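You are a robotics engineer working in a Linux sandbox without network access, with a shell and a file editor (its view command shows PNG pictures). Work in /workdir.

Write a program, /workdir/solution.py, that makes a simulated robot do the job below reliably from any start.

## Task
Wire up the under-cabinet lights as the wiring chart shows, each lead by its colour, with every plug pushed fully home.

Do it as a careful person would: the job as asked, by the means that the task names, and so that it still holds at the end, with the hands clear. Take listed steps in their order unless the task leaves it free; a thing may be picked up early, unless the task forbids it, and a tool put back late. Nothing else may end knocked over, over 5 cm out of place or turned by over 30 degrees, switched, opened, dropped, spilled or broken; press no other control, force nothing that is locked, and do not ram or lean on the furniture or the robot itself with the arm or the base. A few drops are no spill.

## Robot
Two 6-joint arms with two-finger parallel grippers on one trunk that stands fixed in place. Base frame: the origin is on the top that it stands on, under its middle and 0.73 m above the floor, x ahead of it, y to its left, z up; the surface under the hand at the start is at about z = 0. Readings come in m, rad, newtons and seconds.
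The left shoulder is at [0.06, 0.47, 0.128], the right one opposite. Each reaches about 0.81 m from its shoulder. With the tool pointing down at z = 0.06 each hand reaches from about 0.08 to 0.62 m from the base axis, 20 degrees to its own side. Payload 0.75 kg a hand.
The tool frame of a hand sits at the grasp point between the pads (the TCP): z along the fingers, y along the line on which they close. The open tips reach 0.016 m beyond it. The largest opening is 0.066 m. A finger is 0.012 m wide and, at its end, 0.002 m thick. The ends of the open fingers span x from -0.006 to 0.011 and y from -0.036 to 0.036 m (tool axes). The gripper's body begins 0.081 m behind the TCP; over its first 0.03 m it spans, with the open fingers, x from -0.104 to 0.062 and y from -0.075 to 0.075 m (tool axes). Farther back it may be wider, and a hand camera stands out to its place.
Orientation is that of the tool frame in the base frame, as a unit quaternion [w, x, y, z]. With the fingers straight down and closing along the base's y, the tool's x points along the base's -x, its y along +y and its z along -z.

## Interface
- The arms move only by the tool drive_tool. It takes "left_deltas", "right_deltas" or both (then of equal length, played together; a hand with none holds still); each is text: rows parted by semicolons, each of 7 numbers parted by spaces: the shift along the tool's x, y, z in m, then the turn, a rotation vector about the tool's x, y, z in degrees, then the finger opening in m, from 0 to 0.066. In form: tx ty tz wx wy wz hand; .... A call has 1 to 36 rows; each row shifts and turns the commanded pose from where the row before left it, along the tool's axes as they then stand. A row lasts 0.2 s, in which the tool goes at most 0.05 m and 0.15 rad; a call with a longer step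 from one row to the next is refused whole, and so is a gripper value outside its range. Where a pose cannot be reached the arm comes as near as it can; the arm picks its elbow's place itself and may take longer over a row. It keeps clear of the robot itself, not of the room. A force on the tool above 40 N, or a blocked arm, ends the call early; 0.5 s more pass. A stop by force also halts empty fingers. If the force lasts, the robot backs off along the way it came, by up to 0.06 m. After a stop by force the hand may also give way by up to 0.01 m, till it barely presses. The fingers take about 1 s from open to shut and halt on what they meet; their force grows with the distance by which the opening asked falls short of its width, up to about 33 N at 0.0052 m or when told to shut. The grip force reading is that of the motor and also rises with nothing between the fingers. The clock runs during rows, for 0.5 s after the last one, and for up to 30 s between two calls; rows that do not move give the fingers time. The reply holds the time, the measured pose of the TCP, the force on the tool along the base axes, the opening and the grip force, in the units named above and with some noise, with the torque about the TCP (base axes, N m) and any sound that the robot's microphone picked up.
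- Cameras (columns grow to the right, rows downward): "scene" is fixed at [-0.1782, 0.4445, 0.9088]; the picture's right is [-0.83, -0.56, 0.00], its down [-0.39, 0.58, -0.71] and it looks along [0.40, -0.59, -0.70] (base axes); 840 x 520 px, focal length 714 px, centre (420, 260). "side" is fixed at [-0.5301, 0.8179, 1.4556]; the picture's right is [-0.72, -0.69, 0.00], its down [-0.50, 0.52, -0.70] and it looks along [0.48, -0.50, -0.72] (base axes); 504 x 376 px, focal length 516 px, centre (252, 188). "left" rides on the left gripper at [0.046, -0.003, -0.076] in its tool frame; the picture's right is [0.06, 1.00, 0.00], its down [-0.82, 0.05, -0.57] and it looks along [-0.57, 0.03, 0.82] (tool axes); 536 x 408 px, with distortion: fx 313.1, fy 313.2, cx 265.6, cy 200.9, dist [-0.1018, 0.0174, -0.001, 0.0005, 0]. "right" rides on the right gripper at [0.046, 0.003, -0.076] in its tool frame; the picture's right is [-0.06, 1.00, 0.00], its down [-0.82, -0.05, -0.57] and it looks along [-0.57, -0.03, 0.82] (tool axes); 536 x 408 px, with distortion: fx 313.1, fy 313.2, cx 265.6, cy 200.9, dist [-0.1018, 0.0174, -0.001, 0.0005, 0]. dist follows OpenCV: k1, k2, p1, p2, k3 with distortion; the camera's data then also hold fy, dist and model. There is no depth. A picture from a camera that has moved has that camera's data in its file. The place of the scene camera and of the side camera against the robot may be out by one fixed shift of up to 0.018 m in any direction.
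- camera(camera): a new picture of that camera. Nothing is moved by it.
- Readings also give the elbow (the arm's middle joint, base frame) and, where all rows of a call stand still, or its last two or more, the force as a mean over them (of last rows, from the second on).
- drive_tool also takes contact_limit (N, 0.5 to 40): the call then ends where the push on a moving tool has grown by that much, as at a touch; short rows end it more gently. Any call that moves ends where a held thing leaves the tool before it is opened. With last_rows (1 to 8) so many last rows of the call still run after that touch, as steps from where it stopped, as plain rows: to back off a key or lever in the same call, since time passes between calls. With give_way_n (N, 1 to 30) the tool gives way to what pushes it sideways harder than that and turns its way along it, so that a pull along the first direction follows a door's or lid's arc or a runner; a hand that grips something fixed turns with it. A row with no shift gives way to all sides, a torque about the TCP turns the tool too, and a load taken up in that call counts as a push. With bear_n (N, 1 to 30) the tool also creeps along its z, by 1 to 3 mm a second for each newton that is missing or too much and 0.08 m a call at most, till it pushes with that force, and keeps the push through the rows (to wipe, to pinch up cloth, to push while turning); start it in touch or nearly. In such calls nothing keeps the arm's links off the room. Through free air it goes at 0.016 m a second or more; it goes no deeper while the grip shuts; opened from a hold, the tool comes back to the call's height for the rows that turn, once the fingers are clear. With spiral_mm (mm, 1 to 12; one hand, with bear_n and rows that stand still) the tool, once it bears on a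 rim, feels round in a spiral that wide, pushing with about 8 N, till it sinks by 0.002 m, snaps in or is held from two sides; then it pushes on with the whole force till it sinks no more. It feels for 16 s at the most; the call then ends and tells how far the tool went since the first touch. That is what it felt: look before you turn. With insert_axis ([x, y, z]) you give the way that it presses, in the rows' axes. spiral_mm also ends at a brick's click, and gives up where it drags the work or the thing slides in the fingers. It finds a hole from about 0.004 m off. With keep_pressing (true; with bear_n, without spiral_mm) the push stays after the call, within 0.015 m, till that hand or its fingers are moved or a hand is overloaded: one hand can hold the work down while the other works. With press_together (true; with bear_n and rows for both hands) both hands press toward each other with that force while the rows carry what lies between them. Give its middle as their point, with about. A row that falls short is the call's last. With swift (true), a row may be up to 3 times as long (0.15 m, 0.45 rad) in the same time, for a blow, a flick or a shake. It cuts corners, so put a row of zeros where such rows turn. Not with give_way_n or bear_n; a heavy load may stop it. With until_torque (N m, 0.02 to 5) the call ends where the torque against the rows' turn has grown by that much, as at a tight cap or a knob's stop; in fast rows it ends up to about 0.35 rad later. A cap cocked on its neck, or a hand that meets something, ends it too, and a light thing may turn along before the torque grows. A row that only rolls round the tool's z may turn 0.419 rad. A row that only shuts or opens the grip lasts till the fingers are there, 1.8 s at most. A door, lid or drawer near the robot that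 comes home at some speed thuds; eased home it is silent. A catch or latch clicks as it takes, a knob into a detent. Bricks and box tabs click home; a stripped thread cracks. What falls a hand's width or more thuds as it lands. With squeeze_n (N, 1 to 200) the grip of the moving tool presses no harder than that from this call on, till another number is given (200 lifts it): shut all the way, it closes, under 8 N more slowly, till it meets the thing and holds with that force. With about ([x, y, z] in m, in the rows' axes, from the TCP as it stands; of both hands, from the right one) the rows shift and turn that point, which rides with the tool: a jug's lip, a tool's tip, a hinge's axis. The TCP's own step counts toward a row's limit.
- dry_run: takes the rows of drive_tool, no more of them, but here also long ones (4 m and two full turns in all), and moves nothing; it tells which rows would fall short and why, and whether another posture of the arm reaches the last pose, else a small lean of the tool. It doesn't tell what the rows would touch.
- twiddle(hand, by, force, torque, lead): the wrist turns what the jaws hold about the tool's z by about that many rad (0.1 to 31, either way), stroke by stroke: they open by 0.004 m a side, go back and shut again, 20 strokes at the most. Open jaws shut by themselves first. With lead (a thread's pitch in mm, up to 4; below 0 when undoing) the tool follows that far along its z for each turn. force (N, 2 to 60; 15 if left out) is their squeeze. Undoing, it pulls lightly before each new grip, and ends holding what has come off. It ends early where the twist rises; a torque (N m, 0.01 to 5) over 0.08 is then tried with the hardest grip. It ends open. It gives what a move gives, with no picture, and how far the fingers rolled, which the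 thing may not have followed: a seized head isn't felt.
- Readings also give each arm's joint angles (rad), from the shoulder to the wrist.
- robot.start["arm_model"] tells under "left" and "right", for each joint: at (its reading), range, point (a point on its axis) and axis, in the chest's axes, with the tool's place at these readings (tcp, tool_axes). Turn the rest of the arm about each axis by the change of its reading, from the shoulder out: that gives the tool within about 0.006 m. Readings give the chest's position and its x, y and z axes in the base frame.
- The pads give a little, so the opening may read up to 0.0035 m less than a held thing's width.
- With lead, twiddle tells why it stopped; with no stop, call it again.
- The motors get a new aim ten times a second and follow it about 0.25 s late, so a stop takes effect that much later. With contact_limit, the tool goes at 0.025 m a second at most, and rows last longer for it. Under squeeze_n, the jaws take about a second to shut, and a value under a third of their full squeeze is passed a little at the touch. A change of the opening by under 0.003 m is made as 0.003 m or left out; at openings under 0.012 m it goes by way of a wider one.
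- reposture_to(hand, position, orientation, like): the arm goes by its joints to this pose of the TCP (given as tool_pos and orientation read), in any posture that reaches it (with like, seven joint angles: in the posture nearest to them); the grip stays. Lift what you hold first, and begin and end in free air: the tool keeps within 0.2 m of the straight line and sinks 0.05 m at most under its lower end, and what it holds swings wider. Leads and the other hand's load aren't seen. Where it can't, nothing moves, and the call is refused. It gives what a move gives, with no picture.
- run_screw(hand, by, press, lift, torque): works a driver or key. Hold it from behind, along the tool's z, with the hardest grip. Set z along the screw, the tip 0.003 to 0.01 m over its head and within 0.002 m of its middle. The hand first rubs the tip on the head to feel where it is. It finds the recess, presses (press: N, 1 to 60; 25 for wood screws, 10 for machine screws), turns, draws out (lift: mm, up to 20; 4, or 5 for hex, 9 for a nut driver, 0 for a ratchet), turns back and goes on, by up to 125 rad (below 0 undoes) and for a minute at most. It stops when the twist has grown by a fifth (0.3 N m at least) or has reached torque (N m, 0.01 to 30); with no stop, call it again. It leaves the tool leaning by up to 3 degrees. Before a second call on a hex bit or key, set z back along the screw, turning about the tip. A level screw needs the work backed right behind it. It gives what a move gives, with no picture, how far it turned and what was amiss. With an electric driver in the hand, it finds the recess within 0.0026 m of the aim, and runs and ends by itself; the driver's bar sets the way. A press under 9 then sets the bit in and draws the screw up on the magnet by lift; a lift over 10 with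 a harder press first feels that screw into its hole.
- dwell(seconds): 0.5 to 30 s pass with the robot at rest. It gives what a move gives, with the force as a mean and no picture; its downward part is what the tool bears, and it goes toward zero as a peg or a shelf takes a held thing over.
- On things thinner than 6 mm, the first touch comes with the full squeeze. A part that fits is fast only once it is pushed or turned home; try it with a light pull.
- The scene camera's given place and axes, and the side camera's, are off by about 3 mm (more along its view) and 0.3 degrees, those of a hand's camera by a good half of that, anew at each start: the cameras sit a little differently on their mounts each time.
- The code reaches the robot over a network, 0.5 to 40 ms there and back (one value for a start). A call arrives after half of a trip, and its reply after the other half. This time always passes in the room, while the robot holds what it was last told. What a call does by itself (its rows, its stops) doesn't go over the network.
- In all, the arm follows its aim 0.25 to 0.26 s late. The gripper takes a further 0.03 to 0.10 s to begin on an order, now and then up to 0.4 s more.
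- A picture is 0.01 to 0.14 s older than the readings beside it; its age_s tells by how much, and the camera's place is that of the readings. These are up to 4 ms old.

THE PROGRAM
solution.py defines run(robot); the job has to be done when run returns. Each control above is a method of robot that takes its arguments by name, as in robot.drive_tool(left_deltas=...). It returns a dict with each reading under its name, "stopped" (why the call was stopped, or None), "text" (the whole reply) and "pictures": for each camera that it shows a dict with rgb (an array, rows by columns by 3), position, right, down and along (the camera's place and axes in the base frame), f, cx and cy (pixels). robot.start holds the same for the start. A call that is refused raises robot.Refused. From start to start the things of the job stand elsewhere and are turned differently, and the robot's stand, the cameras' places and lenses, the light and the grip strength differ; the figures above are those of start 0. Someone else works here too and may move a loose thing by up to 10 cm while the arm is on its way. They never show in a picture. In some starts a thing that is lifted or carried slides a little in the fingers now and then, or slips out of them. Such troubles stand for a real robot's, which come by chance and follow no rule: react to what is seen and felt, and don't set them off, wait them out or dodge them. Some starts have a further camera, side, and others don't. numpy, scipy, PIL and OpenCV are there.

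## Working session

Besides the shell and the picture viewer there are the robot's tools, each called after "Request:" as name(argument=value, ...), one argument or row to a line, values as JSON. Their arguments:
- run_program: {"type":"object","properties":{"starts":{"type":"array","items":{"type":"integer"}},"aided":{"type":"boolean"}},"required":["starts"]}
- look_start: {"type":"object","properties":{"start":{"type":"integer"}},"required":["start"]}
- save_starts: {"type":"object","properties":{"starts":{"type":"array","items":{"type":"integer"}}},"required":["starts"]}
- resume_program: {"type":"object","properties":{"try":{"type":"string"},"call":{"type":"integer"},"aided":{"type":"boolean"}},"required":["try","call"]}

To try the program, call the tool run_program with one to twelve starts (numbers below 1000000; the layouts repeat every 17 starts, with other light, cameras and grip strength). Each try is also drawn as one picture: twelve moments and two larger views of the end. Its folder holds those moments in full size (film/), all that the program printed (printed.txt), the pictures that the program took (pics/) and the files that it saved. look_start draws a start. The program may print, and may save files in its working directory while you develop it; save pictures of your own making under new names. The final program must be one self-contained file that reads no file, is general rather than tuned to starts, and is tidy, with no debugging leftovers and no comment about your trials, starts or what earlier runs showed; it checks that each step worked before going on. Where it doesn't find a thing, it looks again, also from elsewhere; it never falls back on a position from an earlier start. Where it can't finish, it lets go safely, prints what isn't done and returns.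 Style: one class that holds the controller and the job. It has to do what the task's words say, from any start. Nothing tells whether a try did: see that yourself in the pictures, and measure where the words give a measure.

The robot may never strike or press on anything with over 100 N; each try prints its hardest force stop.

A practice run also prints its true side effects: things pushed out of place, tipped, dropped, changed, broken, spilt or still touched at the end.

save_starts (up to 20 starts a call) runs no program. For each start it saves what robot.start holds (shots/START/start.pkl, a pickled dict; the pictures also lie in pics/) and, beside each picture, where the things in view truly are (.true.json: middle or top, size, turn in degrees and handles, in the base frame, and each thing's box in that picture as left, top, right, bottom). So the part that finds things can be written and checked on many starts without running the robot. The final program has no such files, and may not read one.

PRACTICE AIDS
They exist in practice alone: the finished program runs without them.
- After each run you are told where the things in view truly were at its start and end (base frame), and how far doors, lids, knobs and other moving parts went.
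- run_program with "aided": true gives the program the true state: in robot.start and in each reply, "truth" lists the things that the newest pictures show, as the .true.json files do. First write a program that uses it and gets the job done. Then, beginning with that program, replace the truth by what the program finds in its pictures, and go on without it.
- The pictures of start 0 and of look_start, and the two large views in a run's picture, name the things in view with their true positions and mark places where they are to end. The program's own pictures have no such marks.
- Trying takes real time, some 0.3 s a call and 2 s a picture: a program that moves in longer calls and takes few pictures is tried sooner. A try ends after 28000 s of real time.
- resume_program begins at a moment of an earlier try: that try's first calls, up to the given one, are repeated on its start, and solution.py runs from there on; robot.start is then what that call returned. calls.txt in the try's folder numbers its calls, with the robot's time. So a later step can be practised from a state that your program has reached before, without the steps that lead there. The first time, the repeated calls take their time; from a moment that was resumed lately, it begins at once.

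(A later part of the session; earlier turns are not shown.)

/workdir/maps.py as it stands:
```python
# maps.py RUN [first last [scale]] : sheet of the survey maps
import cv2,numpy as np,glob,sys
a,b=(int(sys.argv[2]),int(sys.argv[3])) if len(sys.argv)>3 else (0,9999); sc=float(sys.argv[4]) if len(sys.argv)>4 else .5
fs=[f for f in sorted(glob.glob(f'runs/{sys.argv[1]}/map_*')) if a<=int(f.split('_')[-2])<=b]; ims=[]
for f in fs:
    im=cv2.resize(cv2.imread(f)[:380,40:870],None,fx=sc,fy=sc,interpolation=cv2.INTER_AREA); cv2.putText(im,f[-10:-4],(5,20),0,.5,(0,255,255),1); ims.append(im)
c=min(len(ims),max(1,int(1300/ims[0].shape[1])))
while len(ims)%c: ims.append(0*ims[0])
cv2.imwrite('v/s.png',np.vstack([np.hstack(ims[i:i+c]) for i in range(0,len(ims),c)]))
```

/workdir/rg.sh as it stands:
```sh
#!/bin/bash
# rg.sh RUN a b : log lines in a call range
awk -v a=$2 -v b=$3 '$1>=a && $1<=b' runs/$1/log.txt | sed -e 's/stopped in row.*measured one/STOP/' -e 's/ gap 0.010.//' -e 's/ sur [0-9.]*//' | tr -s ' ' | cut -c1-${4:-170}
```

Request:
run_program(
  starts=[102,103,104,106,109,111,112,113,114,115,116,117],
  aided=true,
)

```text
start 102: the program ran to its end; ended at 759 s after 561 calls; force stops 0; side effects: none; picture: runs/010_start102/film.png
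truly, at the start (base frame, m): black lead middle [0.325, -0.023, 0.003]; black plug middle [0.41, -0.026, 0.006], turned -127.0 degrees; black plug middle [0.379, -0.068, 0.006], turned -127.0 degrees; white lead middle [0.236, 0.062, 0.003]; white plug middle [0.317, 0.058, 0.006], turned -112.0 degrees; white plug middle [0.298, 0.01, 0.006], turned -112.0 degrees; red lead middle [0.261, -0.553, 0.002]; red plug middle [0.355, -0.49, 0.006], turned -69.0 degrees; red plug middle [0.373, -0.538, 0.006], turned -69.0 degrees; blue lead middle [0.3, -0.232, 0.002]; blue plug middle [0.4, -0.191, 0.006], turned -74.0 degrees; blue plug middle [0.414, -0.241, 0.006], turned -74.0 degrees; yellow lead middle [0.209, -0.288, 0.002]; yellow plug middle [0.321, -0.278, 0.006], turned -98.0 degrees; yellow plug middle [0.314, -0.33, 0.006], turned -98.0 degrees; hot water header middle [0.409, 0.527, 0.026], turned -90.0 degrees
truly, at the end (base frame, m): black lead middle [0.371, -0.01, 0.015]; black plug middle [0.441, 0.045, 0.026], turned -90.0 degrees; black plug middle [0.441, -0.03, 0.026], turned -91.0 degrees; white lead middle [0.365, -0.1, 0.017]; white plug middle [0.441, -0.07, 0.026], turned -90.0 degrees; white plug middle [0.441, -0.132, 0.026], turned -90.0 degrees; red lead middle [0.352, -0.294, 0.011]; red plug middle [0.441, -0.172, 0.026], turned -89.0 degrees; red plug middle [0.441, -0.417, 0.026], turned -91.0 degrees; blue lead middle [0.334, -0.261, 0.013]; blue plug middle [0.441, -0.212, 0.026], turned -90.0 degrees; blue plug middle [0.44, -0.325, 0.026], turned -90.0 degrees; yellow lead middle [0.355, -0.38, 0.012]; yellow plug middle [0.441, -0.252, 0.026], turned -89.0 degrees; yellow plug middle [0.441, -0.509, 0.026], turned -90.0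 degrees; blue handled valve middle [0.314, 0.3, 0.03], turned -102.0 degrees

start 103: the program ran to its end; ended at 987 s after 719 calls; force stops 0; side effects: none; picture: runs/010_start103/film.png
truly, at the start (base frame, m): black lead middle [0.25, -0.155, 0.003]; black plug middle [0.298, -0.09, 0.006], turned -55.0 degrees; black plug middle [0.328, -0.133, 0.006], turned -55.0 degrees; white lead middle [0.301, 0.067, 0.003]; white plug middle [0.381, 0.06, 0.006], turned -114.0 degrees; white plug middle [0.36, 0.012, 0.006], turned -114.0 degrees; red lead middle [0.285, -0.456, 0.002]; red plug middle [0.389, -0.412, 0.006], turned -80.0 degrees; red plug middle [0.398, -0.463, 0.006], turned -80.0 degrees; blue lead middle [0.309, -0.111, 0.005]; blue plug middle [0.418, -0.083, 0.006], turned -93.0 degrees; blue plug middle [0.415, -0.135, 0.006], turned -93.0 degrees; yellow lead middle [0.215, -0.306, 0.002]; yellow plug middle [0.326, -0.325, 0.006], turned -113.0 degrees; yellow plug middle [0.305, -0.373, 0.006], turned -113.0 degrees; hot water header middle [0.409, 0.527, 0.026], turned -90.0 degrees
truly, at the end (base frame, m): black lead middle [0.38, 0.022, 0.016]; black plug middle [0.441, -0.029, 0.026], turned -92.0 degrees; black plug middle [0.441, 0.045, 0.027], turned -90.0 degrees; white lead middle [0.365, -0.1, 0.019]; white plug middle [0.441, -0.07, 0.026], turned -90.0 degrees; white plug middle [0.441, -0.132, 0.026], turned -90.0 degrees; red lead middle [0.352, -0.294, 0.011]; red plug middle [0.441, -0.172, 0.026], turned -89.0 degrees; red plug middle [0.441, -0.417, 0.026], turned -91.0 degrees; blue lead middle [0.335, -0.271, 0.013]; blue plug middle [0.441, -0.212, 0.026], turned -90.0 degrees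; blue plug middle [0.441, -0.325, 0.026], turned -90.0 degrees; yellow lead middle [0.355, -0.381, 0.013]; yellow plug middle [0.44, -0.252, 0.026], turned -89.0 degrees; yellow plug middle [0.441, -0.509, 0.026], turned -91.0 degrees; blue handled valve middle [0.314, 0.3, 0.03], turned -102.0 degrees

start 104: the program ran to its end; ended at 1168 s after 809 calls; force stops 0; side effects: none; picture: runs/010_start104/film.png
truly, at the start (base frame, m): black lead middle [0.307, -0.127, 0.003]; black plug middle [0.381, -0.095, 0.006], turned -85.0 degrees; black plug middle [0.385, -0.147, 0.006], turned -85.0 degrees; white lead middle [0.19, 0.023, 0.003]; white plug middle [0.271, 0.032, 0.006], turned -102.0 degrees; white plug middle [0.26, -0.019, 0.006], turned -102.0 degrees; red lead middle [0.271, -0.542, 0.002]; red plug middle [0.367, -0.482, 0.006], turned -72.0 degrees; red plug middle [0.384, -0.531, 0.006], turned -72.0 degrees; blue lead middle [0.257, -0.19, 0.002]; blue plug middle [0.365, -0.221, 0.006], turned -120.0 degrees; blue plug middle [0.339, -0.266, 0.006], turned -120.0 degrees; yellow lead middle [0.317, -0.249, 0.003]; yellow plug middle [0.43, -0.25, 0.006], turned -104.0 degrees; yellow plug middle [0.417, -0.3, 0.006], turned -104.0 degrees; hot water header middle [0.409, 0.527, 0.026], turned -90.0 degrees
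truly, at the end (base frame, m): black lead middle [0.365, 0.007, 0.015]; black plug middle [0.44, 0.045, 0.026], turned -90.0 degrees; black plug middle [0.441, -0.03, 0.026], turned -90.0 degrees; white lead middle [0.365, -0.1, 0.018]; white plug middle [0.441, -0.07, 0.026], turned -90.0 degrees; white plug middle [0.44, -0.132, 0.026], turned -90.0 degrees; red lead middle [0.352, -0.294, 0.011]; red plug middle [0.441, -0.172, 0.026], turned -89.0 degrees; red plug middle [0.441, -0.417, 0.026], turned -90.0 degrees; blue lead middle [0.334, -0.267, 0.012]; blue plug middle [0.441, -0.212, 0.026], turned -90.0 degrees; blue plug middle [0.441, -0.325, 0.026], turned -90.0 degrees; yellow lead middle [0.355, -0.381, 0.013]; yellow plug middle [0.441, -0.252, 0.026], turned -89.0 degrees; yellow plug middle [0.44, -0.509, 0.027], turned -90.0 degrees; blue handled valve middle [0.314, 0.3, 0.03], turned -102.0 degrees
Trying again: the fingers hold more than the plug
Trying again: the blue lead cannot be pulled clear
Trying again: the blue lead cannot be pulled clear
Trying again: the blue lead cannot be pulled clear

start 106: the program ran to its end; ended at 794 s after 591 calls; force stops 1, the hardest at 40 N; side effects: none; picture: runs/010_start106/film.png
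truly, at the start (base frame, m): black lead middle [0.316, -0.098, 0.003]; black plug middle [0.392, -0.069, 0.006], turned -88.0 degrees; black plug middle [0.394, -0.121, 0.006], turned -88.0 degrees; white lead middle [0.345, -0.009, 0.003]; white plug middle [0.423, 0.013, 0.006], turned -93.0 degrees; white plug middle [0.421, -0.039, 0.006], turned -93.0 degrees; red lead middle [0.319, -0.572, 0.002]; red plug middle [0.394, -0.488, 0.006], turned -55.0 degrees; red plug middle [0.424, -0.53, 0.006], turned -55.0 degrees; blue lead middle [0.257, -0.232, 0.002]; blue plug middle [0.364, -0.214, 0.006], turned -86.0 degrees; blue plug middle [0.367, -0.266, 0.006], turned -86.0 degrees; yellow lead middle [0.195, -0.322, 0.002]; yellow plug middle [0.296, -0.273, 0.006], turned -77.0 degrees; yellow plug middle [0.307, -0.324, 0.006], turned -77.0 degrees; hot water header middle [0.409, 0.527, 0.026], turned -90.0 degrees
truly, at the end (base frame, m): black lead middle [0.366, 0.007, 0.015]; black plug middle [0.441, 0.045, 0.026], turned -90.0 degrees; black plug middle [0.441, -0.03, 0.025], turned -90.0 degrees; white lead middle [0.365, -0.1, 0.015]; white plug middle [0.441, -0.07, 0.026], turned -90.0 degrees; white plug middle [0.441, -0.132, 0.026], turned -90.0 degrees; red lead middle [0.352, -0.294, 0.011]; red plug middle [0.441, -0.172, 0.026], turned -89.0 degrees; red plug middle [0.441, -0.417, 0.026], turned -90.0 degrees; blue lead middle [0.335, -0.259, 0.013]; blue plug middle [0.441, -0.212, 0.026], turned -90.0 degrees; blue plug middle [0.441, -0.325, 0.026], turned -90.0 degrees; yellow lead middle [0.355, -0.38, 0.012]; yellow plug middle [0.441, -0.252, 0.026], turned -89.0 degrees; yellow plug middle [0.441, -0.509, 0.026], turned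 -90.0 degrees; hot water header middle [0.409, 0.527, 0.026], turned -90.0 degrees
Trying again: stopped in row 2 (right hand): the force on the tool passed its limit at 40 N (the readings are from after the stop); the commanded pose is now the measured one

start 109: the program ran to its end; ended at 839 s after 621 calls; force stops 0; side effects: none; picture: runs/010_start109/film.png
truly, at the start (base frame, m): black lead middle [0.244, -0.17, 0.003]; black plug middle [0.324, -0.155, 0.006], turned -98.0 degrees; black plug middle [0.316, -0.207, 0.006], turned -98.0 degrees; white lead middle [0.315, -0.065, 0.003]; white plug middle [0.387, -0.029, 0.006], turned -82.0 degrees; white plug middle [0.394, -0.081, 0.006], turned -82.0 degrees; red lead middle [0.296, -0.478, 0.002]; red plug middle [0.391, -0.417, 0.006], turned -71.0 degrees; red plug middle [0.408, -0.466, 0.006], turned -71.0 degrees; blue lead middle [0.318, -0.183, 0.004]; blue plug middle [0.416, -0.137, 0.006], turned -74.0 degrees; blue plug middle [0.43, -0.187, 0.006], turned -74.0 degrees; yellow lead middle [0.301, -0.321, 0.002]; yellow plug middle [0.413, -0.315, 0.006], turned -100.0 degrees; yellow plug middle [0.404, -0.366, 0.006], turned -100.0 degrees; hot water header middle [0.409, 0.527, 0.026], turned -90.0 degrees
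truly, at the end (base frame, m): black lead middle [0.366, 0.008, 0.017]; black plug middle [0.441, 0.045, 0.026], turned -90.0 degrees; black plug middle [0.441, -0.03, 0.026], turned -90.0 degrees; white lead middle [0.365, -0.101, 0.018]; white plug middle [0.441, -0.07, 0.026], turned -90.0 degrees; white plug middle [0.441, -0.132, 0.026], turned -90.0 degrees; red lead middle [0.352, -0.295, 0.011]; red plug middle [0.441, -0.172, 0.026], turned -89.0 degrees; red plug middle [0.441, -0.417, 0.026], turned -91.0 degrees; blue lead middle [0.352, -0.269, 0.017]; blue plug middle [0.441, -0.325, 0.026], turned 89.0 degrees; blue plug middle [0.441, -0.212, 0.026], turned -90.0 degrees; yellow lead middle [0.356, -0.381, 0.012]; yellow plug middle [0.441, -0.252, 0.026], turned -89.0 degrees; yellow plug middle [0.441, -0.509, 0.026], turned -90.0 degrees; blue handled valve middle [0.314, 0.3, 0.03], turned -102.0 degrees

start 111: the program ran to its end; ended at 865 s after 653 calls; force stops 0; side effects: none; picture: runs/010_start111/film.png
truly, at the start (base frame, m): black lead middle [0.35, -0.084, 0.003]; black plug middle [0.426, -0.058, 0.006], turned -90.0 degrees; black plug middle [0.426, -0.11, 0.006], turned -90.0 degrees; white lead middle [0.281, 0.033, 0.003]; white plug middle [0.353, 0.071, 0.006], turned -81.0 degrees; white plug middle [0.361, 0.02, 0.006], turned -81.0 degrees; red lead middle [0.322, -0.391, 0.002]; red plug middle [0.429, -0.431, 0.006], turned -116.0 degrees; red plug middle [0.398, -0.471, 0.006], turned -126.0 degrees; blue lead middle [0.268, -0.235, 0.002]; blue plug middle [0.337, -0.146, 0.006], turned -51.0 degrees; blue plug middle [0.37, -0.186, 0.006], turned -51.0 degrees; yellow lead middle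 [0.283, -0.317, 0.003]; yellow plug middle [0.386, -0.282, 0.006], turned -81.0 degrees; yellow plug middle [0.396, -0.315, 0.006], turned -82.0 degrees; hot water header middle [0.409, 0.527, 0.026], turned -90.0 degrees
truly, at the end (base frame, m): black lead middle [0.365, 0.007, 0.017]; black plug middle [0.44, 0.045, 0.026], turned -90.0 degrees; black plug middle [0.441, -0.03, 0.026], turned -90.0 degrees; white lead middle [0.365, -0.101, 0.017]; white plug middle [0.441, -0.07, 0.026], turned -90.0 degrees; white plug middle [0.441, -0.132, 0.026], turned -90.0 degrees; red lead middle [0.352, -0.295, 0.011]; red plug middle [0.441, -0.172, 0.026], turned -89.0 degrees; red plug middle [0.44, -0.417, 0.026], turned -90.0 degrees; blue lead middle [0.334, -0.271, 0.012]; blue plug middle [0.44, -0.212, 0.026], turned -90.0 degrees; blue plug middle [0.441, -0.325, 0.026], turned -90.0 degrees; yellow lead middle [0.355, -0.38, 0.013]; yellow plug middle [0.441, -0.252, 0.026], turned -89.0 degrees; yellow plug middle [0.44, -0.509, 0.026], turned -90.0 degrees; hot water header middle [0.409, 0.527, 0.026], turned -90.0 degrees

start 112: the program ran to its end; ended at 834 s after 592 calls; force stops 0; side effects: none; picture: runs/010_start112/film.png
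truly, at the start (base frame, m): black lead middle [0.24, -0.087, 0.003]; black plug middle [0.319, -0.105, 0.006], turned -122.0 degrees; black plug middle [0.292, -0.149, 0.006], turned -122.0 degrees; white lead middle [0.259, 0.029, 0.003]; white plug middle [0.34, 0.025, 0.006], turned -111.0 degrees; white plug middle [0.321, -0.024, 0.006], turned -111.0 degrees; red lead middle [0.297, -0.57, 0.002]; red plug middle [0.377, -0.491, 0.006], turned -59.0 degrees; red plug middle [0.404, -0.535, 0.006], turned -59.0 degrees; blue lead middle [0.328, -0.156, 0.002]; blue plug middle [0.402, -0.065, 0.006], turned -78.0 degrees; blue plug middle [0.413, -0.116, 0.006], turned -78.0 degrees; yellow lead middle [0.189, -0.324, 0.002]; yellow plug middle [0.297, -0.294, 0.006], turned -88.0 degrees; yellow plug middle [0.299, -0.346, 0.006], turned -88.0 degrees; hot water header middle [0.409, 0.527, 0.026], turned -90.0 degrees
truly, at the end (base frame, m): black lead middle [0.366, 0.007, 0.016]; black plug middle [0.441, 0.045, 0.026], turned -90.0 degrees; black plug middle [0.441, -0.03, 0.026], turned -90.0 degrees; white lead middle [0.365, -0.101, 0.018]; white plug middle [0.441, -0.07, 0.026], turned -90.0 degrees; white plug middle [0.441, -0.132, 0.026], turned -90.0 degrees; red lead middle [0.352, -0.295, 0.011]; red plug middle [0.441, -0.172, 0.026], turned -89.0 degrees; red plug middle [0.44, -0.417, 0.026], turned -90.0 degrees; blue lead middle [0.342, -0.296, 0.013]; blue plug middle [0.441, -0.212, 0.026], turned -90.0 degrees; blue plug middle [0.441, -0.325, 0.026], turned -90.0 degrees; yellow lead middle [0.355, -0.38, 0.013]; yellow plug middle [0.441, -0.252, 0.026], turned -89.0 degrees; yellow plug middle [0.441, -0.509, 0.026], turned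 -91.0 degrees; blue handled valve middle [0.389, 0.298, 0.03], turned -86.0 degrees
Trying again: out of reach

start 113: the program ran to its end; ended at 669 s after 516 calls; force stops 0; side effects: none; picture: runs/010_start113/film.png
truly, at the start (base frame, m): black lead middle [0.336, -0.102, 0.003]; black plug middle [0.388, -0.04, 0.006], turned -58.0 degrees; black plug middle [0.415, -0.084, 0.006], turned -58.0 degrees; white lead middle [0.19, 0.055, 0.003]; white plug middle [0.271, 0.046, 0.006], turned -115.0 degrees; white plug middle [0.249, -0.001, 0.006], turned -114.0 degrees; red lead middle [0.308, -0.397, 0.002]; red plug middle [0.416, -0.43, 0.006], turned -120.0 degrees; red plug middle [0.39, -0.475, 0.006], turned -120.0 degrees; blue lead middle [0.274, -0.195, 0.002]; blue plug middle [0.385, -0.209, 0.006], turned -111.0 degrees; blue plug middle [0.367, -0.258, 0.006], turned -111.0 degrees; yellow lead middle [0.288, -0.303, 0.002]; yellow plug middle [0.4, -0.313, 0.006], turned -109.0 degrees; yellow plug middle [0.383, -0.363, 0.006], turned -108.0 degrees; hot water header middle [0.409, 0.527, 0.026], turned -90.0 degrees
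truly, at the end (base frame, m): black lead middle [0.365, 0.007, 0.015]; black plug middle [0.44, 0.045, 0.026], turned -90.0 degrees; black plug middle [0.44, -0.03, 0.026], turned -90.0 degrees; white lead middle [0.365, -0.101, 0.017]; white plug middle [0.441, -0.07, 0.026], turned -90.0 degrees; white plug middle [0.441, -0.132, 0.026], turned -90.0 degrees; red lead middle [0.352, -0.294, 0.012]; red plug middle [0.441, -0.172, 0.026], turned -90.0 degrees; red plug middle [0.441, -0.417, 0.026], turned -90.0 degrees; blue lead middle [0.334, -0.27, 0.012]; blue plug middle [0.441, -0.212, 0.026], turned -90.0 degrees; blue plug middle [0.441, -0.325, 0.026], turned -90.0 degrees; yellow lead middle [0.355, -0.38, 0.013]; yellow plug middle [0.441, -0.252, 0.026], turned -89.0 degrees; yellow plug middle [0.441, -0.509, 0.026], turned -90.0 degrees; hot water header middle [0.409, 0.527, 0.026], turned -90.0 degrees

start 114: the program ran to its end; ended at 802 s after 598 calls; force stops 0; side effects: none; picture: runs/010_start114/film.png
truly, at the start (base frame, m): black lead middle [0.313, -0.069, 0.003]; black plug middle [0.369, -0.01, 0.006], turned -61.0 degrees; black plug middle [0.393, -0.055, 0.006], turned -61.0 degrees; white lead middle [0.28, 0.062, 0.003]; white plug middle [0.354, 0.095, 0.006], turned -85.0 degrees; white plug middle [0.359, 0.043, 0.006], turned -85.0 degrees; red lead middle [0.296, -0.423, 0.002]; red plug middle [0.409, -0.449, 0.006], turned -117.0 degrees; red plug middle [0.381, -0.493, 0.006], turned -111.0 degrees; blue lead middle [0.279, -0.254, 0.002]; blue plug middle [0.353, -0.17, 0.006], turned -55.0 degrees; blue plug middle [0.383, -0.213, 0.006], turned -55.0 degrees; yellow lead middle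 [0.263, -0.397, 0.003]; yellow plug middle [0.367, -0.353, 0.006], turned -81.0 degrees; yellow plug middle [0.376, -0.405, 0.006], turned -81.0 degrees; hot water header middle [0.409, 0.527, 0.026], turned -90.0 degrees
truly, at the end (base frame, m): black lead middle [0.365, 0.008, 0.019]; black plug middle [0.441, 0.045, 0.026], turned -91.0 degrees; black plug middle [0.441, -0.03, 0.027], turned -90.0 degrees; white lead middle [0.365, -0.101, 0.018]; white plug middle [0.441, -0.07, 0.026], turned -90.0 degrees; white plug middle [0.441, -0.132, 0.026], turned -90.0 degrees; red lead middle [0.372, -0.324, 0.022]; red plug middle [0.441, -0.173, 0.026], turned -88.0 degrees; red plug middle [0.44, -0.417, 0.026], turned -90.0 degrees; blue lead middle [0.334, -0.27, 0.013]; blue plug middle [0.441, -0.212, 0.026], turned -90.0 degrees; blue plug middle [0.441, -0.325, 0.026], turned -90.0 degrees; yellow lead middle [0.356, -0.385, 0.014]; yellow plug middle [0.441, -0.252, 0.026], turned -90.0 degrees; yellow plug middle [0.441, -0.509, 0.026], turned -91.0 degrees; hot water header middle [0.409, 0.527, 0.026], turned -90.0 degrees
Trying again: out of reach
Trying again: the yellow lead has caught on something

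start 115: the program ran to its end; ended at 847 s after 623 calls; force stops 0; side effects: none; picture: runs/010_start115/film.png
truly, at the start (base frame, m): black lead middle [0.238, -0.135, 0.003]; black plug middle [0.316, -0.115, 0.006], turned -94.0 degrees; black plug middle [0.313, -0.167, 0.006], turned -94.0 degrees; white lead middle [0.326, 0.041, 0.003]; white plug middle [0.389, 0.092, 0.006], turned -70.0 degrees; white plug middle [0.407, 0.043, 0.006], turned -70.0 degrees; red lead middle [0.327, -0.572, 0.002]; red plug middle [0.41, -0.495, 0.006], turned -60.0 degrees; red plug middle [0.436, -0.541, 0.006], turned -60.0 degrees; blue lead middle [0.312, -0.207, 0.002]; blue plug middle [0.421, -0.172, 0.006], turned -88.0 degrees; blue plug middle [0.422, -0.224, 0.006], turned -88.0 degrees; yellow lead middle [0.32, -0.323, 0.002]; yellow plug middle [0.431, -0.344, 0.006], turned -114.0 degrees; yellow plug middle [0.41, -0.391, 0.006], turned -114.0 degrees; hot water header middle [0.409, 0.527, 0.026], turned -90.0 degrees
truly, at the end (base frame, m): black lead middle [0.366, 0.006, 0.016]; black plug middle [0.441, 0.045, 0.026], turned -90.0 degrees; black plug middle [0.441, -0.031, 0.026], turned -88.0 degrees; white lead middle [0.365, -0.101, 0.019]; white plug middle [0.441, -0.07, 0.026], turned -90.0 degrees; white plug middle [0.441, -0.132, 0.026], turned -90.0 degrees; red lead middle [0.352, -0.294, 0.011]; red plug middle [0.441, -0.172, 0.026], turned -90.0 degrees; red plug middle [0.44, -0.417, 0.026], turned -91.0 degrees; blue lead middle [0.334, -0.273, 0.013]; blue plug middle [0.441, -0.212, 0.026], turned -90.0 degrees; blue plug middle [0.441, -0.325, 0.026], turned -90.0 degrees; yellow lead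 middle [0.355, -0.38, 0.013]; yellow plug middle [0.441, -0.252, 0.026], turned -89.0 degrees; yellow plug middle [0.441, -0.509, 0.026], turned -90.0 degrees; blue handled valve middle [0.314, 0.3, 0.03], turned -102.0 degrees
Trying again: the red plug is not under the hand
Trying again: the red lead cannot be pulled clear

start 116: the program ran to its end; ended at 728 s after 550 calls; force stops 0; side effects: none; picture: runs/010_start116/film.png
truly, at the start (base frame, m): black lead middle [0.24, -0.097, 0.003]; black plug middle [0.321, -0.098, 0.006], turned -109.0 degrees; black plug middle [0.304, -0.147, 0.006], turned -109.0 degrees; white lead middle [0.332, -0.052, 0.003]; white plug middle [0.396, -0.002, 0.006], turned -71.0 degrees; white plug middle [0.413, -0.051, 0.006], turned -71.0 degrees; red lead middle [0.292, -0.444, 0.002]; red plug middle [0.404, -0.462, 0.006], turned -114.0 degrees; red plug middle [0.383, -0.509, 0.006], turned -115.0 degrees; blue lead middle [0.306, -0.171, 0.002]; blue plug middle [0.402, -0.107, 0.006], turned -97.0 degrees; blue plug middle [0.396, -0.158, 0.006], turned -97.0 degrees; yellow lead middle [0.289, -0.332, 0.002]; yellow plug middle [0.409, -0.336, 0.006], turned -93.0 degrees; yellow plug middle [0.38, -0.379, 0.006], turned -101.0 degrees; hot water header middle [0.409, 0.527, 0.026], turned -90.0 degrees
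truly, at the end (base frame, m): black lead middle [0.366, 0.007, 0.015]; black plug middle [0.441, 0.045, 0.026], turned -90.0 degrees; black plug middle [0.441, -0.03, 0.026], turned -90.0 degrees; white lead middle [0.365, -0.101, 0.017]; white plug middle [0.441, -0.07, 0.026], turned -90.0 degrees; white plug middle [0.441, -0.132, 0.026], turned -90.0 degrees; red lead middle [0.352, -0.295, 0.011]; red plug middle [0.441, -0.172, 0.026], turned -89.0 degrees; red plug middle [0.441, -0.417, 0.026], turned -91.0 degrees; blue lead middle [0.348, -0.267, 0.014]; blue plug middle [0.441, -0.325, 0.026], turned -91.0 degrees; blue plug middle [0.441, -0.212, 0.026], turned -90.0 degrees; yellow lead middle [0.355, -0.38, 0.012]; yellow plug middle [0.441, -0.252, 0.026], turned -89.0 degrees; yellow plug middle [0.441, -0.509, 0.026], turned -91.0 degrees; blue handled valve middle [0.314, 0.3, 0.03], turned -102.0 degrees

start 117: the program ran to its end; ended at 967 s after 755 calls; force stops 0; side effects: none; picture: runs/010_start117/film.png
truly, at the start (base frame, m): black lead middle [0.318, -0.082, 0.003]; black plug middle [0.399, -0.08, 0.006], turned -108.0 degrees; black plug middle [0.384, -0.13, 0.006], turned -107.0 degrees; white lead middle [0.214, -0.01, 0.003]; white plug middle [0.281, 0.035, 0.006], turned -75.0 degrees; white plug middle [0.294, -0.015, 0.006], turned -75.0 degrees; red lead middle [0.321, -0.416, 0.003]; red plug middle [0.429, -0.441, 0.006], turned -119.0 degrees; red plug middle [0.408, -0.491, 0.006], turned -115.0 degrees; blue lead middle [0.325, -0.135, 0.003]; blue plug middle [0.428, -0.179, 0.006], turned -127.0 degrees; blue plug middle [0.397, -0.221, 0.006], turned -127.0 degrees; yellow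 lead middle [0.268, -0.399, 0.005]; yellow plug middle [0.353, -0.323, 0.006], turned -60.0 degrees; yellow plug middle [0.376, -0.373, 0.006], turned -63.0 degrees; hot water header middle [0.409, 0.527, 0.026], turned -90.0 degrees
truly, at the end (base frame, m): black lead middle [0.422, -0.006, 0.013]; black plug middle [0.441, -0.03, 0.026], turned -90.0 degrees; black plug middle [0.44, 0.045, 0.026], turned -90.0 degrees; white lead middle [0.365, -0.101, 0.018]; white plug middle [0.441, -0.07, 0.026], turned -90.0 degrees; white plug middle [0.441, -0.132, 0.026], turned -90.0 degrees; red lead middle [0.351, -0.296, 0.011]; red plug middle [0.44, -0.173, 0.026], turned -89.0 degrees; red plug middle [0.44, -0.417, 0.026], turned -91.0 degrees; blue lead middle [0.337, -0.251, 0.012]; blue plug middle [0.441, -0.212, 0.026], turned -91.0 degrees; blue plug middle [0.441, -0.325, 0.026], turned -91.0 degrees; yellow lead middle [0.386, -0.378, 0.018]; yellow plug middle [0.441, -0.509, 0.026], turned -91.0 degrees; yellow plug middle [0.441, -0.252, 0.026], turned -89.0 degrees; blue handled valve middle [0.314, 0.3, 0.03], turned -102.0 degrees
Trying again: out of reach
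Trying again: out of reach
```

```bash
cd /workdir && cp -r src src_v4
for r in runs/010_*; do n=$(basename $r); echo "$n $(grep -c DRAW $r/log.txt) draws, $(grep -c PRESS $r/log.txt) press, $(grep -c 'PUSHED.*False' $r/log.txt) nosnap, $(grep -c snap $r/log.txt) snaps; $(grep END $r/log.txt)"; grep -E "TROUBLE|SHORT|EMPTY|Traceback" $r/log.txt | cut -c1-110; done; grep -h "   call" runs/010_*/log.txt | grep -v "heard: snap'\]$" | cut -c1-330
```

```text
010_start102 3 draws, 0 press, 0 nosnap, 10 snaps; END 10 10 calls 561 clock 758.5 cpu 108
010_start103 3 draws, 0 press, 2 nosnap, 10 snaps; END 10 10 calls 719 clock 987.2 cpu 171
010_start104 2 draws, 1 press, 2 nosnap, 10 snaps; END 10 10 calls 809 clock 1168.4 cpu 206
294 TROUBLE in pick the fingers hold more than the plug
332 TROUBLE in way_to_draw the blue lead cannot be pulled clear
360 TROUBLE in way_to_draw the blue lead cannot be pulled clear
390 TROUBLE in way_to_draw the blue lead cannot be pulled clear
486 DEPTH supply out 6.7 sh 0.46 sup 64 SHORT
496 DEPTH supply out 7.5 sh 0.56 sup 77 SHORT
498 DEPTH supply out 8.0 sh 0.58 sup 81 SHORT
500 DEPTH supply out 7.9 sh 0.57 sup 79 SHORT
010_start106 4 draws, 0 press, 1 nosnap, 10 snaps; END 10 10 calls 591 clock 794.0 cpu 118
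247 TROUBLE in follow stopped in row 2 (right hand): the force on the tool passed its limit at 40 N (the readi
010_start109 4 draws, 0 press, 0 nosnap, 10 snaps; END 10 10 calls 621 clock 838.7 cpu 118
010_start111 3 draws, 0 press, 3 nosnap, 10 snaps; END 10 10 calls 653 clock 865.3 cpu 132
010_start112 4 draws, 1 press, 1 nosnap, 10 snaps; END 10 10 calls 592 clock 834.2 cpu 125
25 TROUBLE in follow out of reach
411 DEPTH supply out 8.4 sh 0.50 sup 59 SHORT
421 DEPTH supply out 8.1 sh 0.59 sup 78 SHORT
425 DEPTH supply out 8.2 sh 0.59 sup 81 SHORT
427 DEPTH supply out 8.4 sh 0.58 sup 81 SHORT
010_start113 2 draws, 0 press, 0 nosnap, 10 snaps; END 10 10 calls 516 clock 668.6 cpu 94
010_start114 4 draws, 0 press, 0 nosnap, 10 snaps; END 10 10 calls 598 clock 802.5 cpu 128
28 TROUBLE in follow out of reach
232 TROUBLE in wire_one the yellow lead has caught on something
010_start115 4 draws, 0 press, 0 nosnap, 10 snaps; END 10 10 calls 623 clock 846.5 cpu 129
108 TROUBLE in measure_lying the red plug is not under the hand
118 TROUBLE in way_to_draw the red lead cannot be pulled clear
010_start116 3 draws, 0 press, 0 nosnap, 10 snaps; END 10 10 calls 550 clock 728.5 cpu 97
010_start117 4 draws, 1 press, 5 nosnap, 10 snaps; END 10 10 calls 755 clock 967.0 cpu 172
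19 TROUBLE in follow out of reach
30 TROUBLE in follow out of reach
556 DEPTH supply out 4.5 sh 0.48 sup 56 SHORT
566 DEPTH supply out 5.4 sh 0.60 sup 83 SHORT
570 DEPTH supply out 5.5 sh 0.60 sup 81 SHORT
572 DEPTH supply out 5.4 sh 0.59 sup 78 SHORT
   call 247 drive_tool {} stopped in row 2 (right hand): the force on the tool passed its limit at 40 N (the readings are from after the stop); the commanded pose is now the measured one ['stopped in row 2 (right hand): the force on the tool passed its limit at 40 N (the readings are from after the stop); the commanded pose is n
   call 25 drive_tool {} None ["right hand out of reach, approached as far as the arm can: row 21 (row 21: the arm would meet the robot's body; short by 0.008 m and 0.0 rad)"]
   call 28 drive_tool {} None ["right hand out of reach, approached as far as the arm can: row 1 (row 1: the arm would meet the robot's body; short by 0.004 m and 0.0 rad)"]
   call 19 drive_tool {} None ["right hand out of reach, approached as far as the arm can: row 7 (row 7: the arm would meet the robot's body; short by 0.006 m and 0.0 rad)"]
   call 30 drive_tool {} None ["right hand out of reach, approached as far as the arm can: row 7 (row 7: the arm would meet the robot's body; short by 0.006 m and 0.0 rad)"]
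```

```bash
cd /workdir && ./rg.sh 010_start112 20 30 140; echo; ./rg.sh 010_start114 17 30 140 | tail -8; echo;  ./rg.sh 010_start117 14 34 140 | grep -v "look r"; echo; ./rg.sh 010_start106 240 250 140; grep -h DRAW runs/010_*/log.txt | sed -e 's/cable.*ideal//' | cut -c1-110
```

```text
20 look r 1 sh 0.66 sup 223 so 5
21 move r to [-275.9 -48.7 130.0] err [-0.2 0.4 2.9] F [5.6 4.5 1.8] gap 0.0660 sag [0.8 2.2 -5.9 10.4 3.6 -0.8]
22 look r 1 sh 0.65 sup 251 so 6
23 move r to [-309.2 -31.5 130.0] err [-0.2 0.0 1.3] F [2.4 2.4 2.5] gap 0.0660 sag [1.6 7.5 -7.4 8.7 5.4 -1.0]
24 look r 1 sh 0.63 sup 68 so 1
24 DRAW yellow (-155,-114,3) cable 231 ideal 191 [-339.5 -101.1 15.8] -> [-387.5 -82.6 15.8] right tilt 15 [-6.4 0.0 9.8] cost 0.5 crowd 0.0
25 TROUBLE in follow out of reach
26 move r to [-190.0 -120.0 180.0] err [-1.2 1.5 -5.5] F [-6. -2.3 -2.4] gap 0.0660 sag [-1.0 -1.5 -10.1 6.3 5.0 -3.3]
27 look r 1 sh 0.72 sup 171 so 2
28 move r to [-176.3 -272.4 180.0] err [0.7 0.4 -1.0] F [-5.1 1.6 -2.8] gap 0.0660 sag [-2.2 -7.3 -7.9 6.2 2.7 -5.8]
29 look r 1 sh 0.76 sup 137 so 2
30 move r to [-190.0 180.0 180.0] err [0.2 0.2 -6.8] F [ -6.4 -10.7 -3.8] gap 0.0660 sag [-2.6 -15.4 -8.9 7.2 2.6 -3.7]

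20 move r to [-246.7 -196.8 27.8] err [-0.6 2.0 0.2] F [ 1. -0.8 4.5] gap 0.0300 sag [-4.6 -8.3 2.9 -8.6 -2.4 4.0]
21 move r to [-246.7 -196.8 21.8] err [-0.4 -0.7 -0.8] F [ 0.2 -0.3 4.6] gap 0.0300 sag [-0.5 -6.5 -0.5 -10.1 2.0 8.6]
22 move r to [-246.7 -196.8 18.8] err [-0.6 0.5 -0.1] F [-4.4 -0.7 1.6] gap 0.0300 sag [-0.5 -6.5 -0.5 -10.1 2.0 8.6]
23 move r to [-246.7 -196.8 17.3] err [0.1 0.6 0.8] F [ 0. 0.3 16.1] gap 0.0297 sag [-0.5 -6.5 -0.5 -10.1 2.0 8.6]
25 haul [-245.8 -196.8 38.9] lag [-4.4 -8.2 -6.1 -14.8 5.4 5.5] F [ 0.5 -0.3 -5.8] gap 0.0022
26 haul [-246.2 -196.1 56.3] lag [-7.2 -8.9 -6.4 -9.7 4.3 1.9] F [-0.4 -0.4 -6.3] gap 0.0022
27 haul [-268.5 -178.2 56.6] lag [-2.4 -1.7 4.3 -0.7 4.4 2.1] F [ 4.6 1.5 -2. ] gap 0.0022
28 TROUBLE in follow out of reach

15 move r to [-205.8 286.2 173.9] err [-0.4 0.7 -2.0] F [ -5.6 -13.4 -3.6] gap 0.0659 sag [-4.1 -9.6 -4.5 4.4 -0.6 -3.0]
16 SURVEY bla(-56,152,-18)0.86 bla(-73,102,-18)0.84 blu(-58,11,-36)0.88 blu(-25,53,-33)0.83 red(-46,-259,-24)0.88 red(-24,-209,-27)0.87 whi(
16 CHOOSE red (-24,-209,-27) splitter A
17 move r to [-194.5 -146.4 130.0] err [2.6 0.3 3.8] F [6.5 2.7 0.3] gap 0.0659 sag [1.3 -2.5 -1.6 0.3 2.2 5.0]
18 DRAW yellow (-78,-141,27) cable 231 ideal 191 [-246.9 -206.7 16.0] -> [-417.8 -69.2 16.0] right tilt 0 [3.4 1.6 10.0] cost 0.7 crowd 0.0
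19 TROUBLE in follow out of reach
20 move r to [-177.0 -272.0 180.0] err [0.9 -1.0 -5.4] F [-5.5 0.7 -3.7] gap 0.0659 sag [4.2 -11.5 -2.5 -0.4 3.3 4.2]
22 move r to [-190.0 -120.0 180.0] err [-0.0 1.5 -4.4] F [-5.3 -4.3 -2.6] gap 0.0659 sag [1.2 -19.1 -5.2 -1.0 7.1 -2.4]
24 move r to [-190.0 30.0 180.0] err [2.1 -2.2 -0.8] F [-5.3 -6.8 -3. ] gap 0.0659 sag [5.1 -22.0 -3.6 1.7 3.4 -0.7]
26 move r to [-190.0 180.0 180.0] err [-0.1 0.1 -0.1] F [ -5.8 -11.5 -3.7] gap 0.0659 sag [3.6 -24.8 0.8 4.7 -1.3 -1.4]
27 SURVEY bla(-56,152,-18)0.84 bla(-72,103,-18)0.84 blu(-57,11,-36)0.87 blu(-25,53,-33)0.83 red(-46,-259,-24)0.88 red(-24,-209,-27)0.87 whi(
27 CHOOSE red (-24,-209,-27) splitter A
28 move r to [-194.7 -146.3 130.0] err [1.1 0.9 2.0] F [7.5 3.1 1.4] gap 0.0659 sag [4.0 -18.0 0.3 2.9 3.8 1.4]
29 DRAW yellow (-78,-141,27) cable 231 ideal 191 [-247.1 -206.3 16.0] -> [-417.8 -69.2 16.0] right tilt 0 [3.4 1.6 10.0] cost 0.7 crowd 0.0
30 TROUBLE in follow out of reach
31 move r to [-177.2 -272.0 180.0] err [-2.0 0.1 -2.5] F [-5.8 1.8 -3.8] gap 0.0659 sag [5.9 -17.7 -5.6 1.3 5.2 4.4]
33 move r to [-190.0 -120.0 180.0] err [-1.6 0.2 -0.1] F [-4.9 -2.7 -2.6] gap 0.0659 sag [4.4 -15.4 -8.1 0.4 4.9 4.9]

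240 move r to [-192.0 -19.0 110.0] err [1.5 -0.8 4.0] F [ 6.4 6.6 -0.4] gap 0.0660 sag [-5.8 -8.5 -2.4 11.2 1.9 -8.3]
241 look r 1 sh 0.81 sup 166 so 3
241 PLAN blue (-191,-19,-18) right tilt 25 [0.3 0.0 16.6] cost 2.4 crowd 2.2 72/1 79/2 64/0 82/3 52/0
242 move r to [-208.8 -13.2 63.4] err [1.3 -2.0 -0.6] F [0. 1.4 4.3] gap 0.0400 sag [-1.8 -9.8 -2.4 10.8 -0.1 -6.7]
243 look r 1 sh 0.69 sup 75 so 1
243 lying (-190,-19,-19) z 6.6 [0.8 0.5 0.6] [-1.2 1.4 -1.3] sh 1.00 sup 150 | [0.5 0.5 0.9] [-1.4 1.6 -1.3] sh 1.00 sup 150
243 PLAN blue (-190,-19,-19) right tilt 25 [0.3 0.0 16.6] cost 2.4 crowd 2.2 72/1 79/2 64/0 82/3 52/0
244 move r to [-197.0 -16.3 41.5] err [0.7 -1.0 -0.5] F [-0.3 1.9 4.5] gap 0.0239 sag [-2.5 -12.8 -1.5 15.3 -4.1 -13.8]
245 look r 1 sh 0.49 sup 51 so 1
245 lying (-190,-19,-19) z 6.8 [-0.0 -0.3 0.2] [0.7 -0.4 0.3] sh 1.00 sup 148
246 move r to [-189.6 -19.3 23.4] err [-2.2 1.3 7.4] F [-11.6 -4. 34.6] gap 0.0257 sag [-10.5 -3.8 -1.9 14.6 -13.1 -9.3]
247 TROUBLE in follow STOP
248 move r to [-190.0 180.0 180.0] err [4.1 0.8 -2.9] F [ -5.1 -10.5 -3.7] gap 0.0660 sag [-2.4 -5.4 -5.8 5.6 -4.1 -3.1]
249 look r 1 sh 0.85 sup 235 so 4
250 move r to [-190.0 30.0 180.0] err [2.2 0.8 2.0] F [6.3 5.3 1.5] gap 0.0660 sag [2.7 -2.7 -4.9 0.4 0.8 1.5]
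20 DRAW yellow (-140,-97,-9)  191 [-318.5 -47.9 16.0] -> [-422.4 -68.8 16.0] right tilt 0 [-3.7 0.0 10.0] cost
44 DRAW blue (-39,-9,15)  191 [-227.9 -10.7 16.0] -> [-398.2 60.6 16.0] right tilt 0 [3.7 0.0 10.0] cost 0.6 c
343 DRAW white (-155,244,-18)  129 [-263.0 305.9 17.7] -> [-313.3 267.6 17.7] right tilt -14 [-0.6 -0.3 11.7] 
28 DRAW yellow (-149,-141,-24)  191 [-308.5 -43.9 15.8] -> [-391.0 -110.6 15.8] right tilt 15 [-6.4 0.0 9.8] c
194 DRAW yellow (-198,-73,3)  191 [-369.1 -97.2 15.8] -> [-399.8 22.0 15.8] right tilt -14 [5.8 -2.7 9.8] cost
426 DRAW white (-93,244,-24)  129 [-191.8 299.7 15.8] -> [-300.8 263.1 15.8] right tilt -14 [5.8 2.7 9.8] cost
16 DRAW yellow (-36,-69,-15)  191 [-210.1 -2.9 16.0] -> [-422.0 -39.8 16.0] right tilt 0 [-3.7 0.0 10.0] cost 
45 DRAW blue (-117,-35,-21)  191 [-275.4 52.1 16.0] -> [-391.0 -8.4 16.0] right tilt 0 [-3.7 0.0 10.0] cost 0.
26 DRAW yellow (-147,-92,12)  191 [-332.2 -104.8 15.8] -> [-409.4 -60.5 15.8] right tilt 15 [-6.4 0.0 9.8] cos
50 DRAW blue (-87,-35,3)  191 [-269.7 -4.9 16.0] -> [-389.4 41.0 16.0] right tilt 0 [3.7 0.0 10.0] cost 0.4 cr
259 DRAW blue (-205,-33,-3)  191 [-365.4 48.3 16.0] -> [-409.7 66.9 16.0] right tilt 0 [3.4 -1.6 10.0] cost 0.
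377 DRAW white (-31,193,-3)  129 [-148.6 214.9 15.8] -> [-308.3 215.1 15.8] right tilt -14 [5.8 2.7 9.8] cost 
16 DRAW yellow (-49,-134,-9)  191 [-227.5 -76.6 15.8] -> [-392.7 -102.1 15.8] right tilt 15 [-6.4 0.0 9.8] cos
42 DRAW black (-138,25,-9)  129 [-255.6 69.7 16.0] -> [-358.7 54.6 16.0] right tilt 0 [-3.7 0.0 10.0] cost 0.0
82 DRAW blue (-83,39,6)  191 [-224.8 19.9 16.0] -> [-228.8 200.0 16.0] right tilt 0 [3.7 0.0 10.0] cost 0.0 cr
366 DRAW white (-67,203,9)  129 [-181.2 171.9 15.8] -> [-309.2 182.7 15.8] right tilt -14 [5.8 -2.7 9.8] cost 
30 DRAW yellow (-58,-83,9)  191 [-245.2 -101.7 15.8] -> [-424.4 -107.0 15.8] right tilt 15 [-6.4 0.0 9.8] cost
72 DRAW blue (-86,45,39)  191 [-246.6 -46.6 16.0] -> [-397.9 62.4 16.0] right tilt 0 [3.7 0.0 10.0] cost 0.1 c
420 DRAW white (-93,252,9)  129 [-215.7 250.3 18.1] -> [-311.7 275.1 18.1] right tilt -30 [2.7 -0.0 12.1] cost
24 DRAW yellow (-155,-114,3)  191 [-339.5 -101.1 15.8] -> [-387.5 -82.6 15.8] right tilt 15 [-6.4 0.0 9.8] cos
41 DRAW yellow (-155,-114,3)  191 [-339.5 -92.5 15.8] -> [-393.5 -81.7 15.8] right tilt 15 [-6.4 0.0 9.8] cost
65 DRAW black (-164,83,-30)  129 [-252.6 168.1 17.7] -> [-327.8 105.7 17.7] right tilt -15 [-0.7 0.0 11.7] cos
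342 DRAW white (-133,209,-21)  129 [-236.8 266.4 15.8] -> [-310.4 226.6 15.8] right tilt -14 [5.8 2.7 9.8] cos
16 DRAW yellow (-71,-131,-18)  191 [-237.5 -49.5 16.0] -> [-403.4 -8.4 16.0] right tilt 0 [-3.7 0.0 10.0] cost
42 DRAW blue (-88,-26,-21)  191 [-250.3 51.8 15.8] -> [-385.3 93.6 15.8] right tilt -14 [5.8 2.7 9.8] cost 1.1
18 DRAW yellow (-78,-174,9)  191 [-246.7 -196.8 15.8] -> [-396.7 -56.9 15.8] right tilt -14 [5.8 2.7 9.8] cost
43 DRAW blue (-72,19,36)  191 [-224.1 -75.3 16.0] -> [-380.6 39.0 16.0] right tilt 0 [3.7 0.0 10.0] cost 0.0 c
249 DRAW yellow (-81,-211,-42)  60 [-127.8 -168.4 16.0] -> [-258.4 -105.3 16.0] right tilt 0 [3.7 0.0 10.0] co
398 DRAW white (-94,274,3)  129 [-218.7 285.6 17.7] -> [-313.3 301.6 17.7] right tilt -15 [-0.7 0.0 11.7] cost
18 DRAW yellow (-44,-159,-24)  191 [-203.2 -63.0 16.0] -> [-390.7 -85.7 16.0] right tilt 0 [-3.7 0.0 10.0] cos
49 DRAW blue (-31,7,3)  191 [-216.3 15.6 16.0] -> [-393.1 36.5 16.0] right tilt 0 [-3.7 0.0 10.0] cost 0.0 cro
81 DRAW black (-174,62,-21)  129 [-268.2 134.7 17.7] -> [-323.4 154.3 17.7] right tilt -14 [-0.6 -0.3 11.7] co
393 DRAW white (-47,275,21)  129 [-167.0 251.0 16.0] -> [-310.6 296.7 16.0] right tilt 0 [3.7 0.0 10.0] cost 0
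18 DRAW yellow (-74,-147,-12)  191 [-233.8 -72.5 16.0] -> [-389.7 -73.2 16.0] right tilt 0 [-3.7 0.0 10.0] cos
46 DRAW blue (-58,73,-6)  191 [-211.3 17.7 16.0] -> [-379.3 1.8 16.0] right tilt 0 [3.7 0.0 10.0] cost 0.0 cro
321 DRAW white (-41,180,18)  129 [-165.5 180.9 16.0] -> [-321.7 337.4 16.0] right tilt 0 [-3.4 1.6 10.0] cost 
18 DRAW yellow (-78,-141,27)  191 [-246.9 -206.7 16.0] -> [-417.8 -69.2 16.0] right tilt 0 [3.4 1.6 10.0] cost
29 DRAW yellow (-78,-141,27)  191 [-247.1 -206.3 16.0] -> [-417.8 -69.2 16.0] right tilt 0 [3.4 1.6 10.0] cost
40 DRAW blue (-58,11,-36)  191 [-191.7 140.0 16.0] -> [-390.7 35.5 16.0] right tilt 0 [-3.7 0.0 10.0] cost 0.0
333 DRAW white (-159,217,15)  129 [-278.9 200.1 15.8] -> [-309.3 237.2 15.8] right tilt -15 [6.4 0.0 9.8] cost
```

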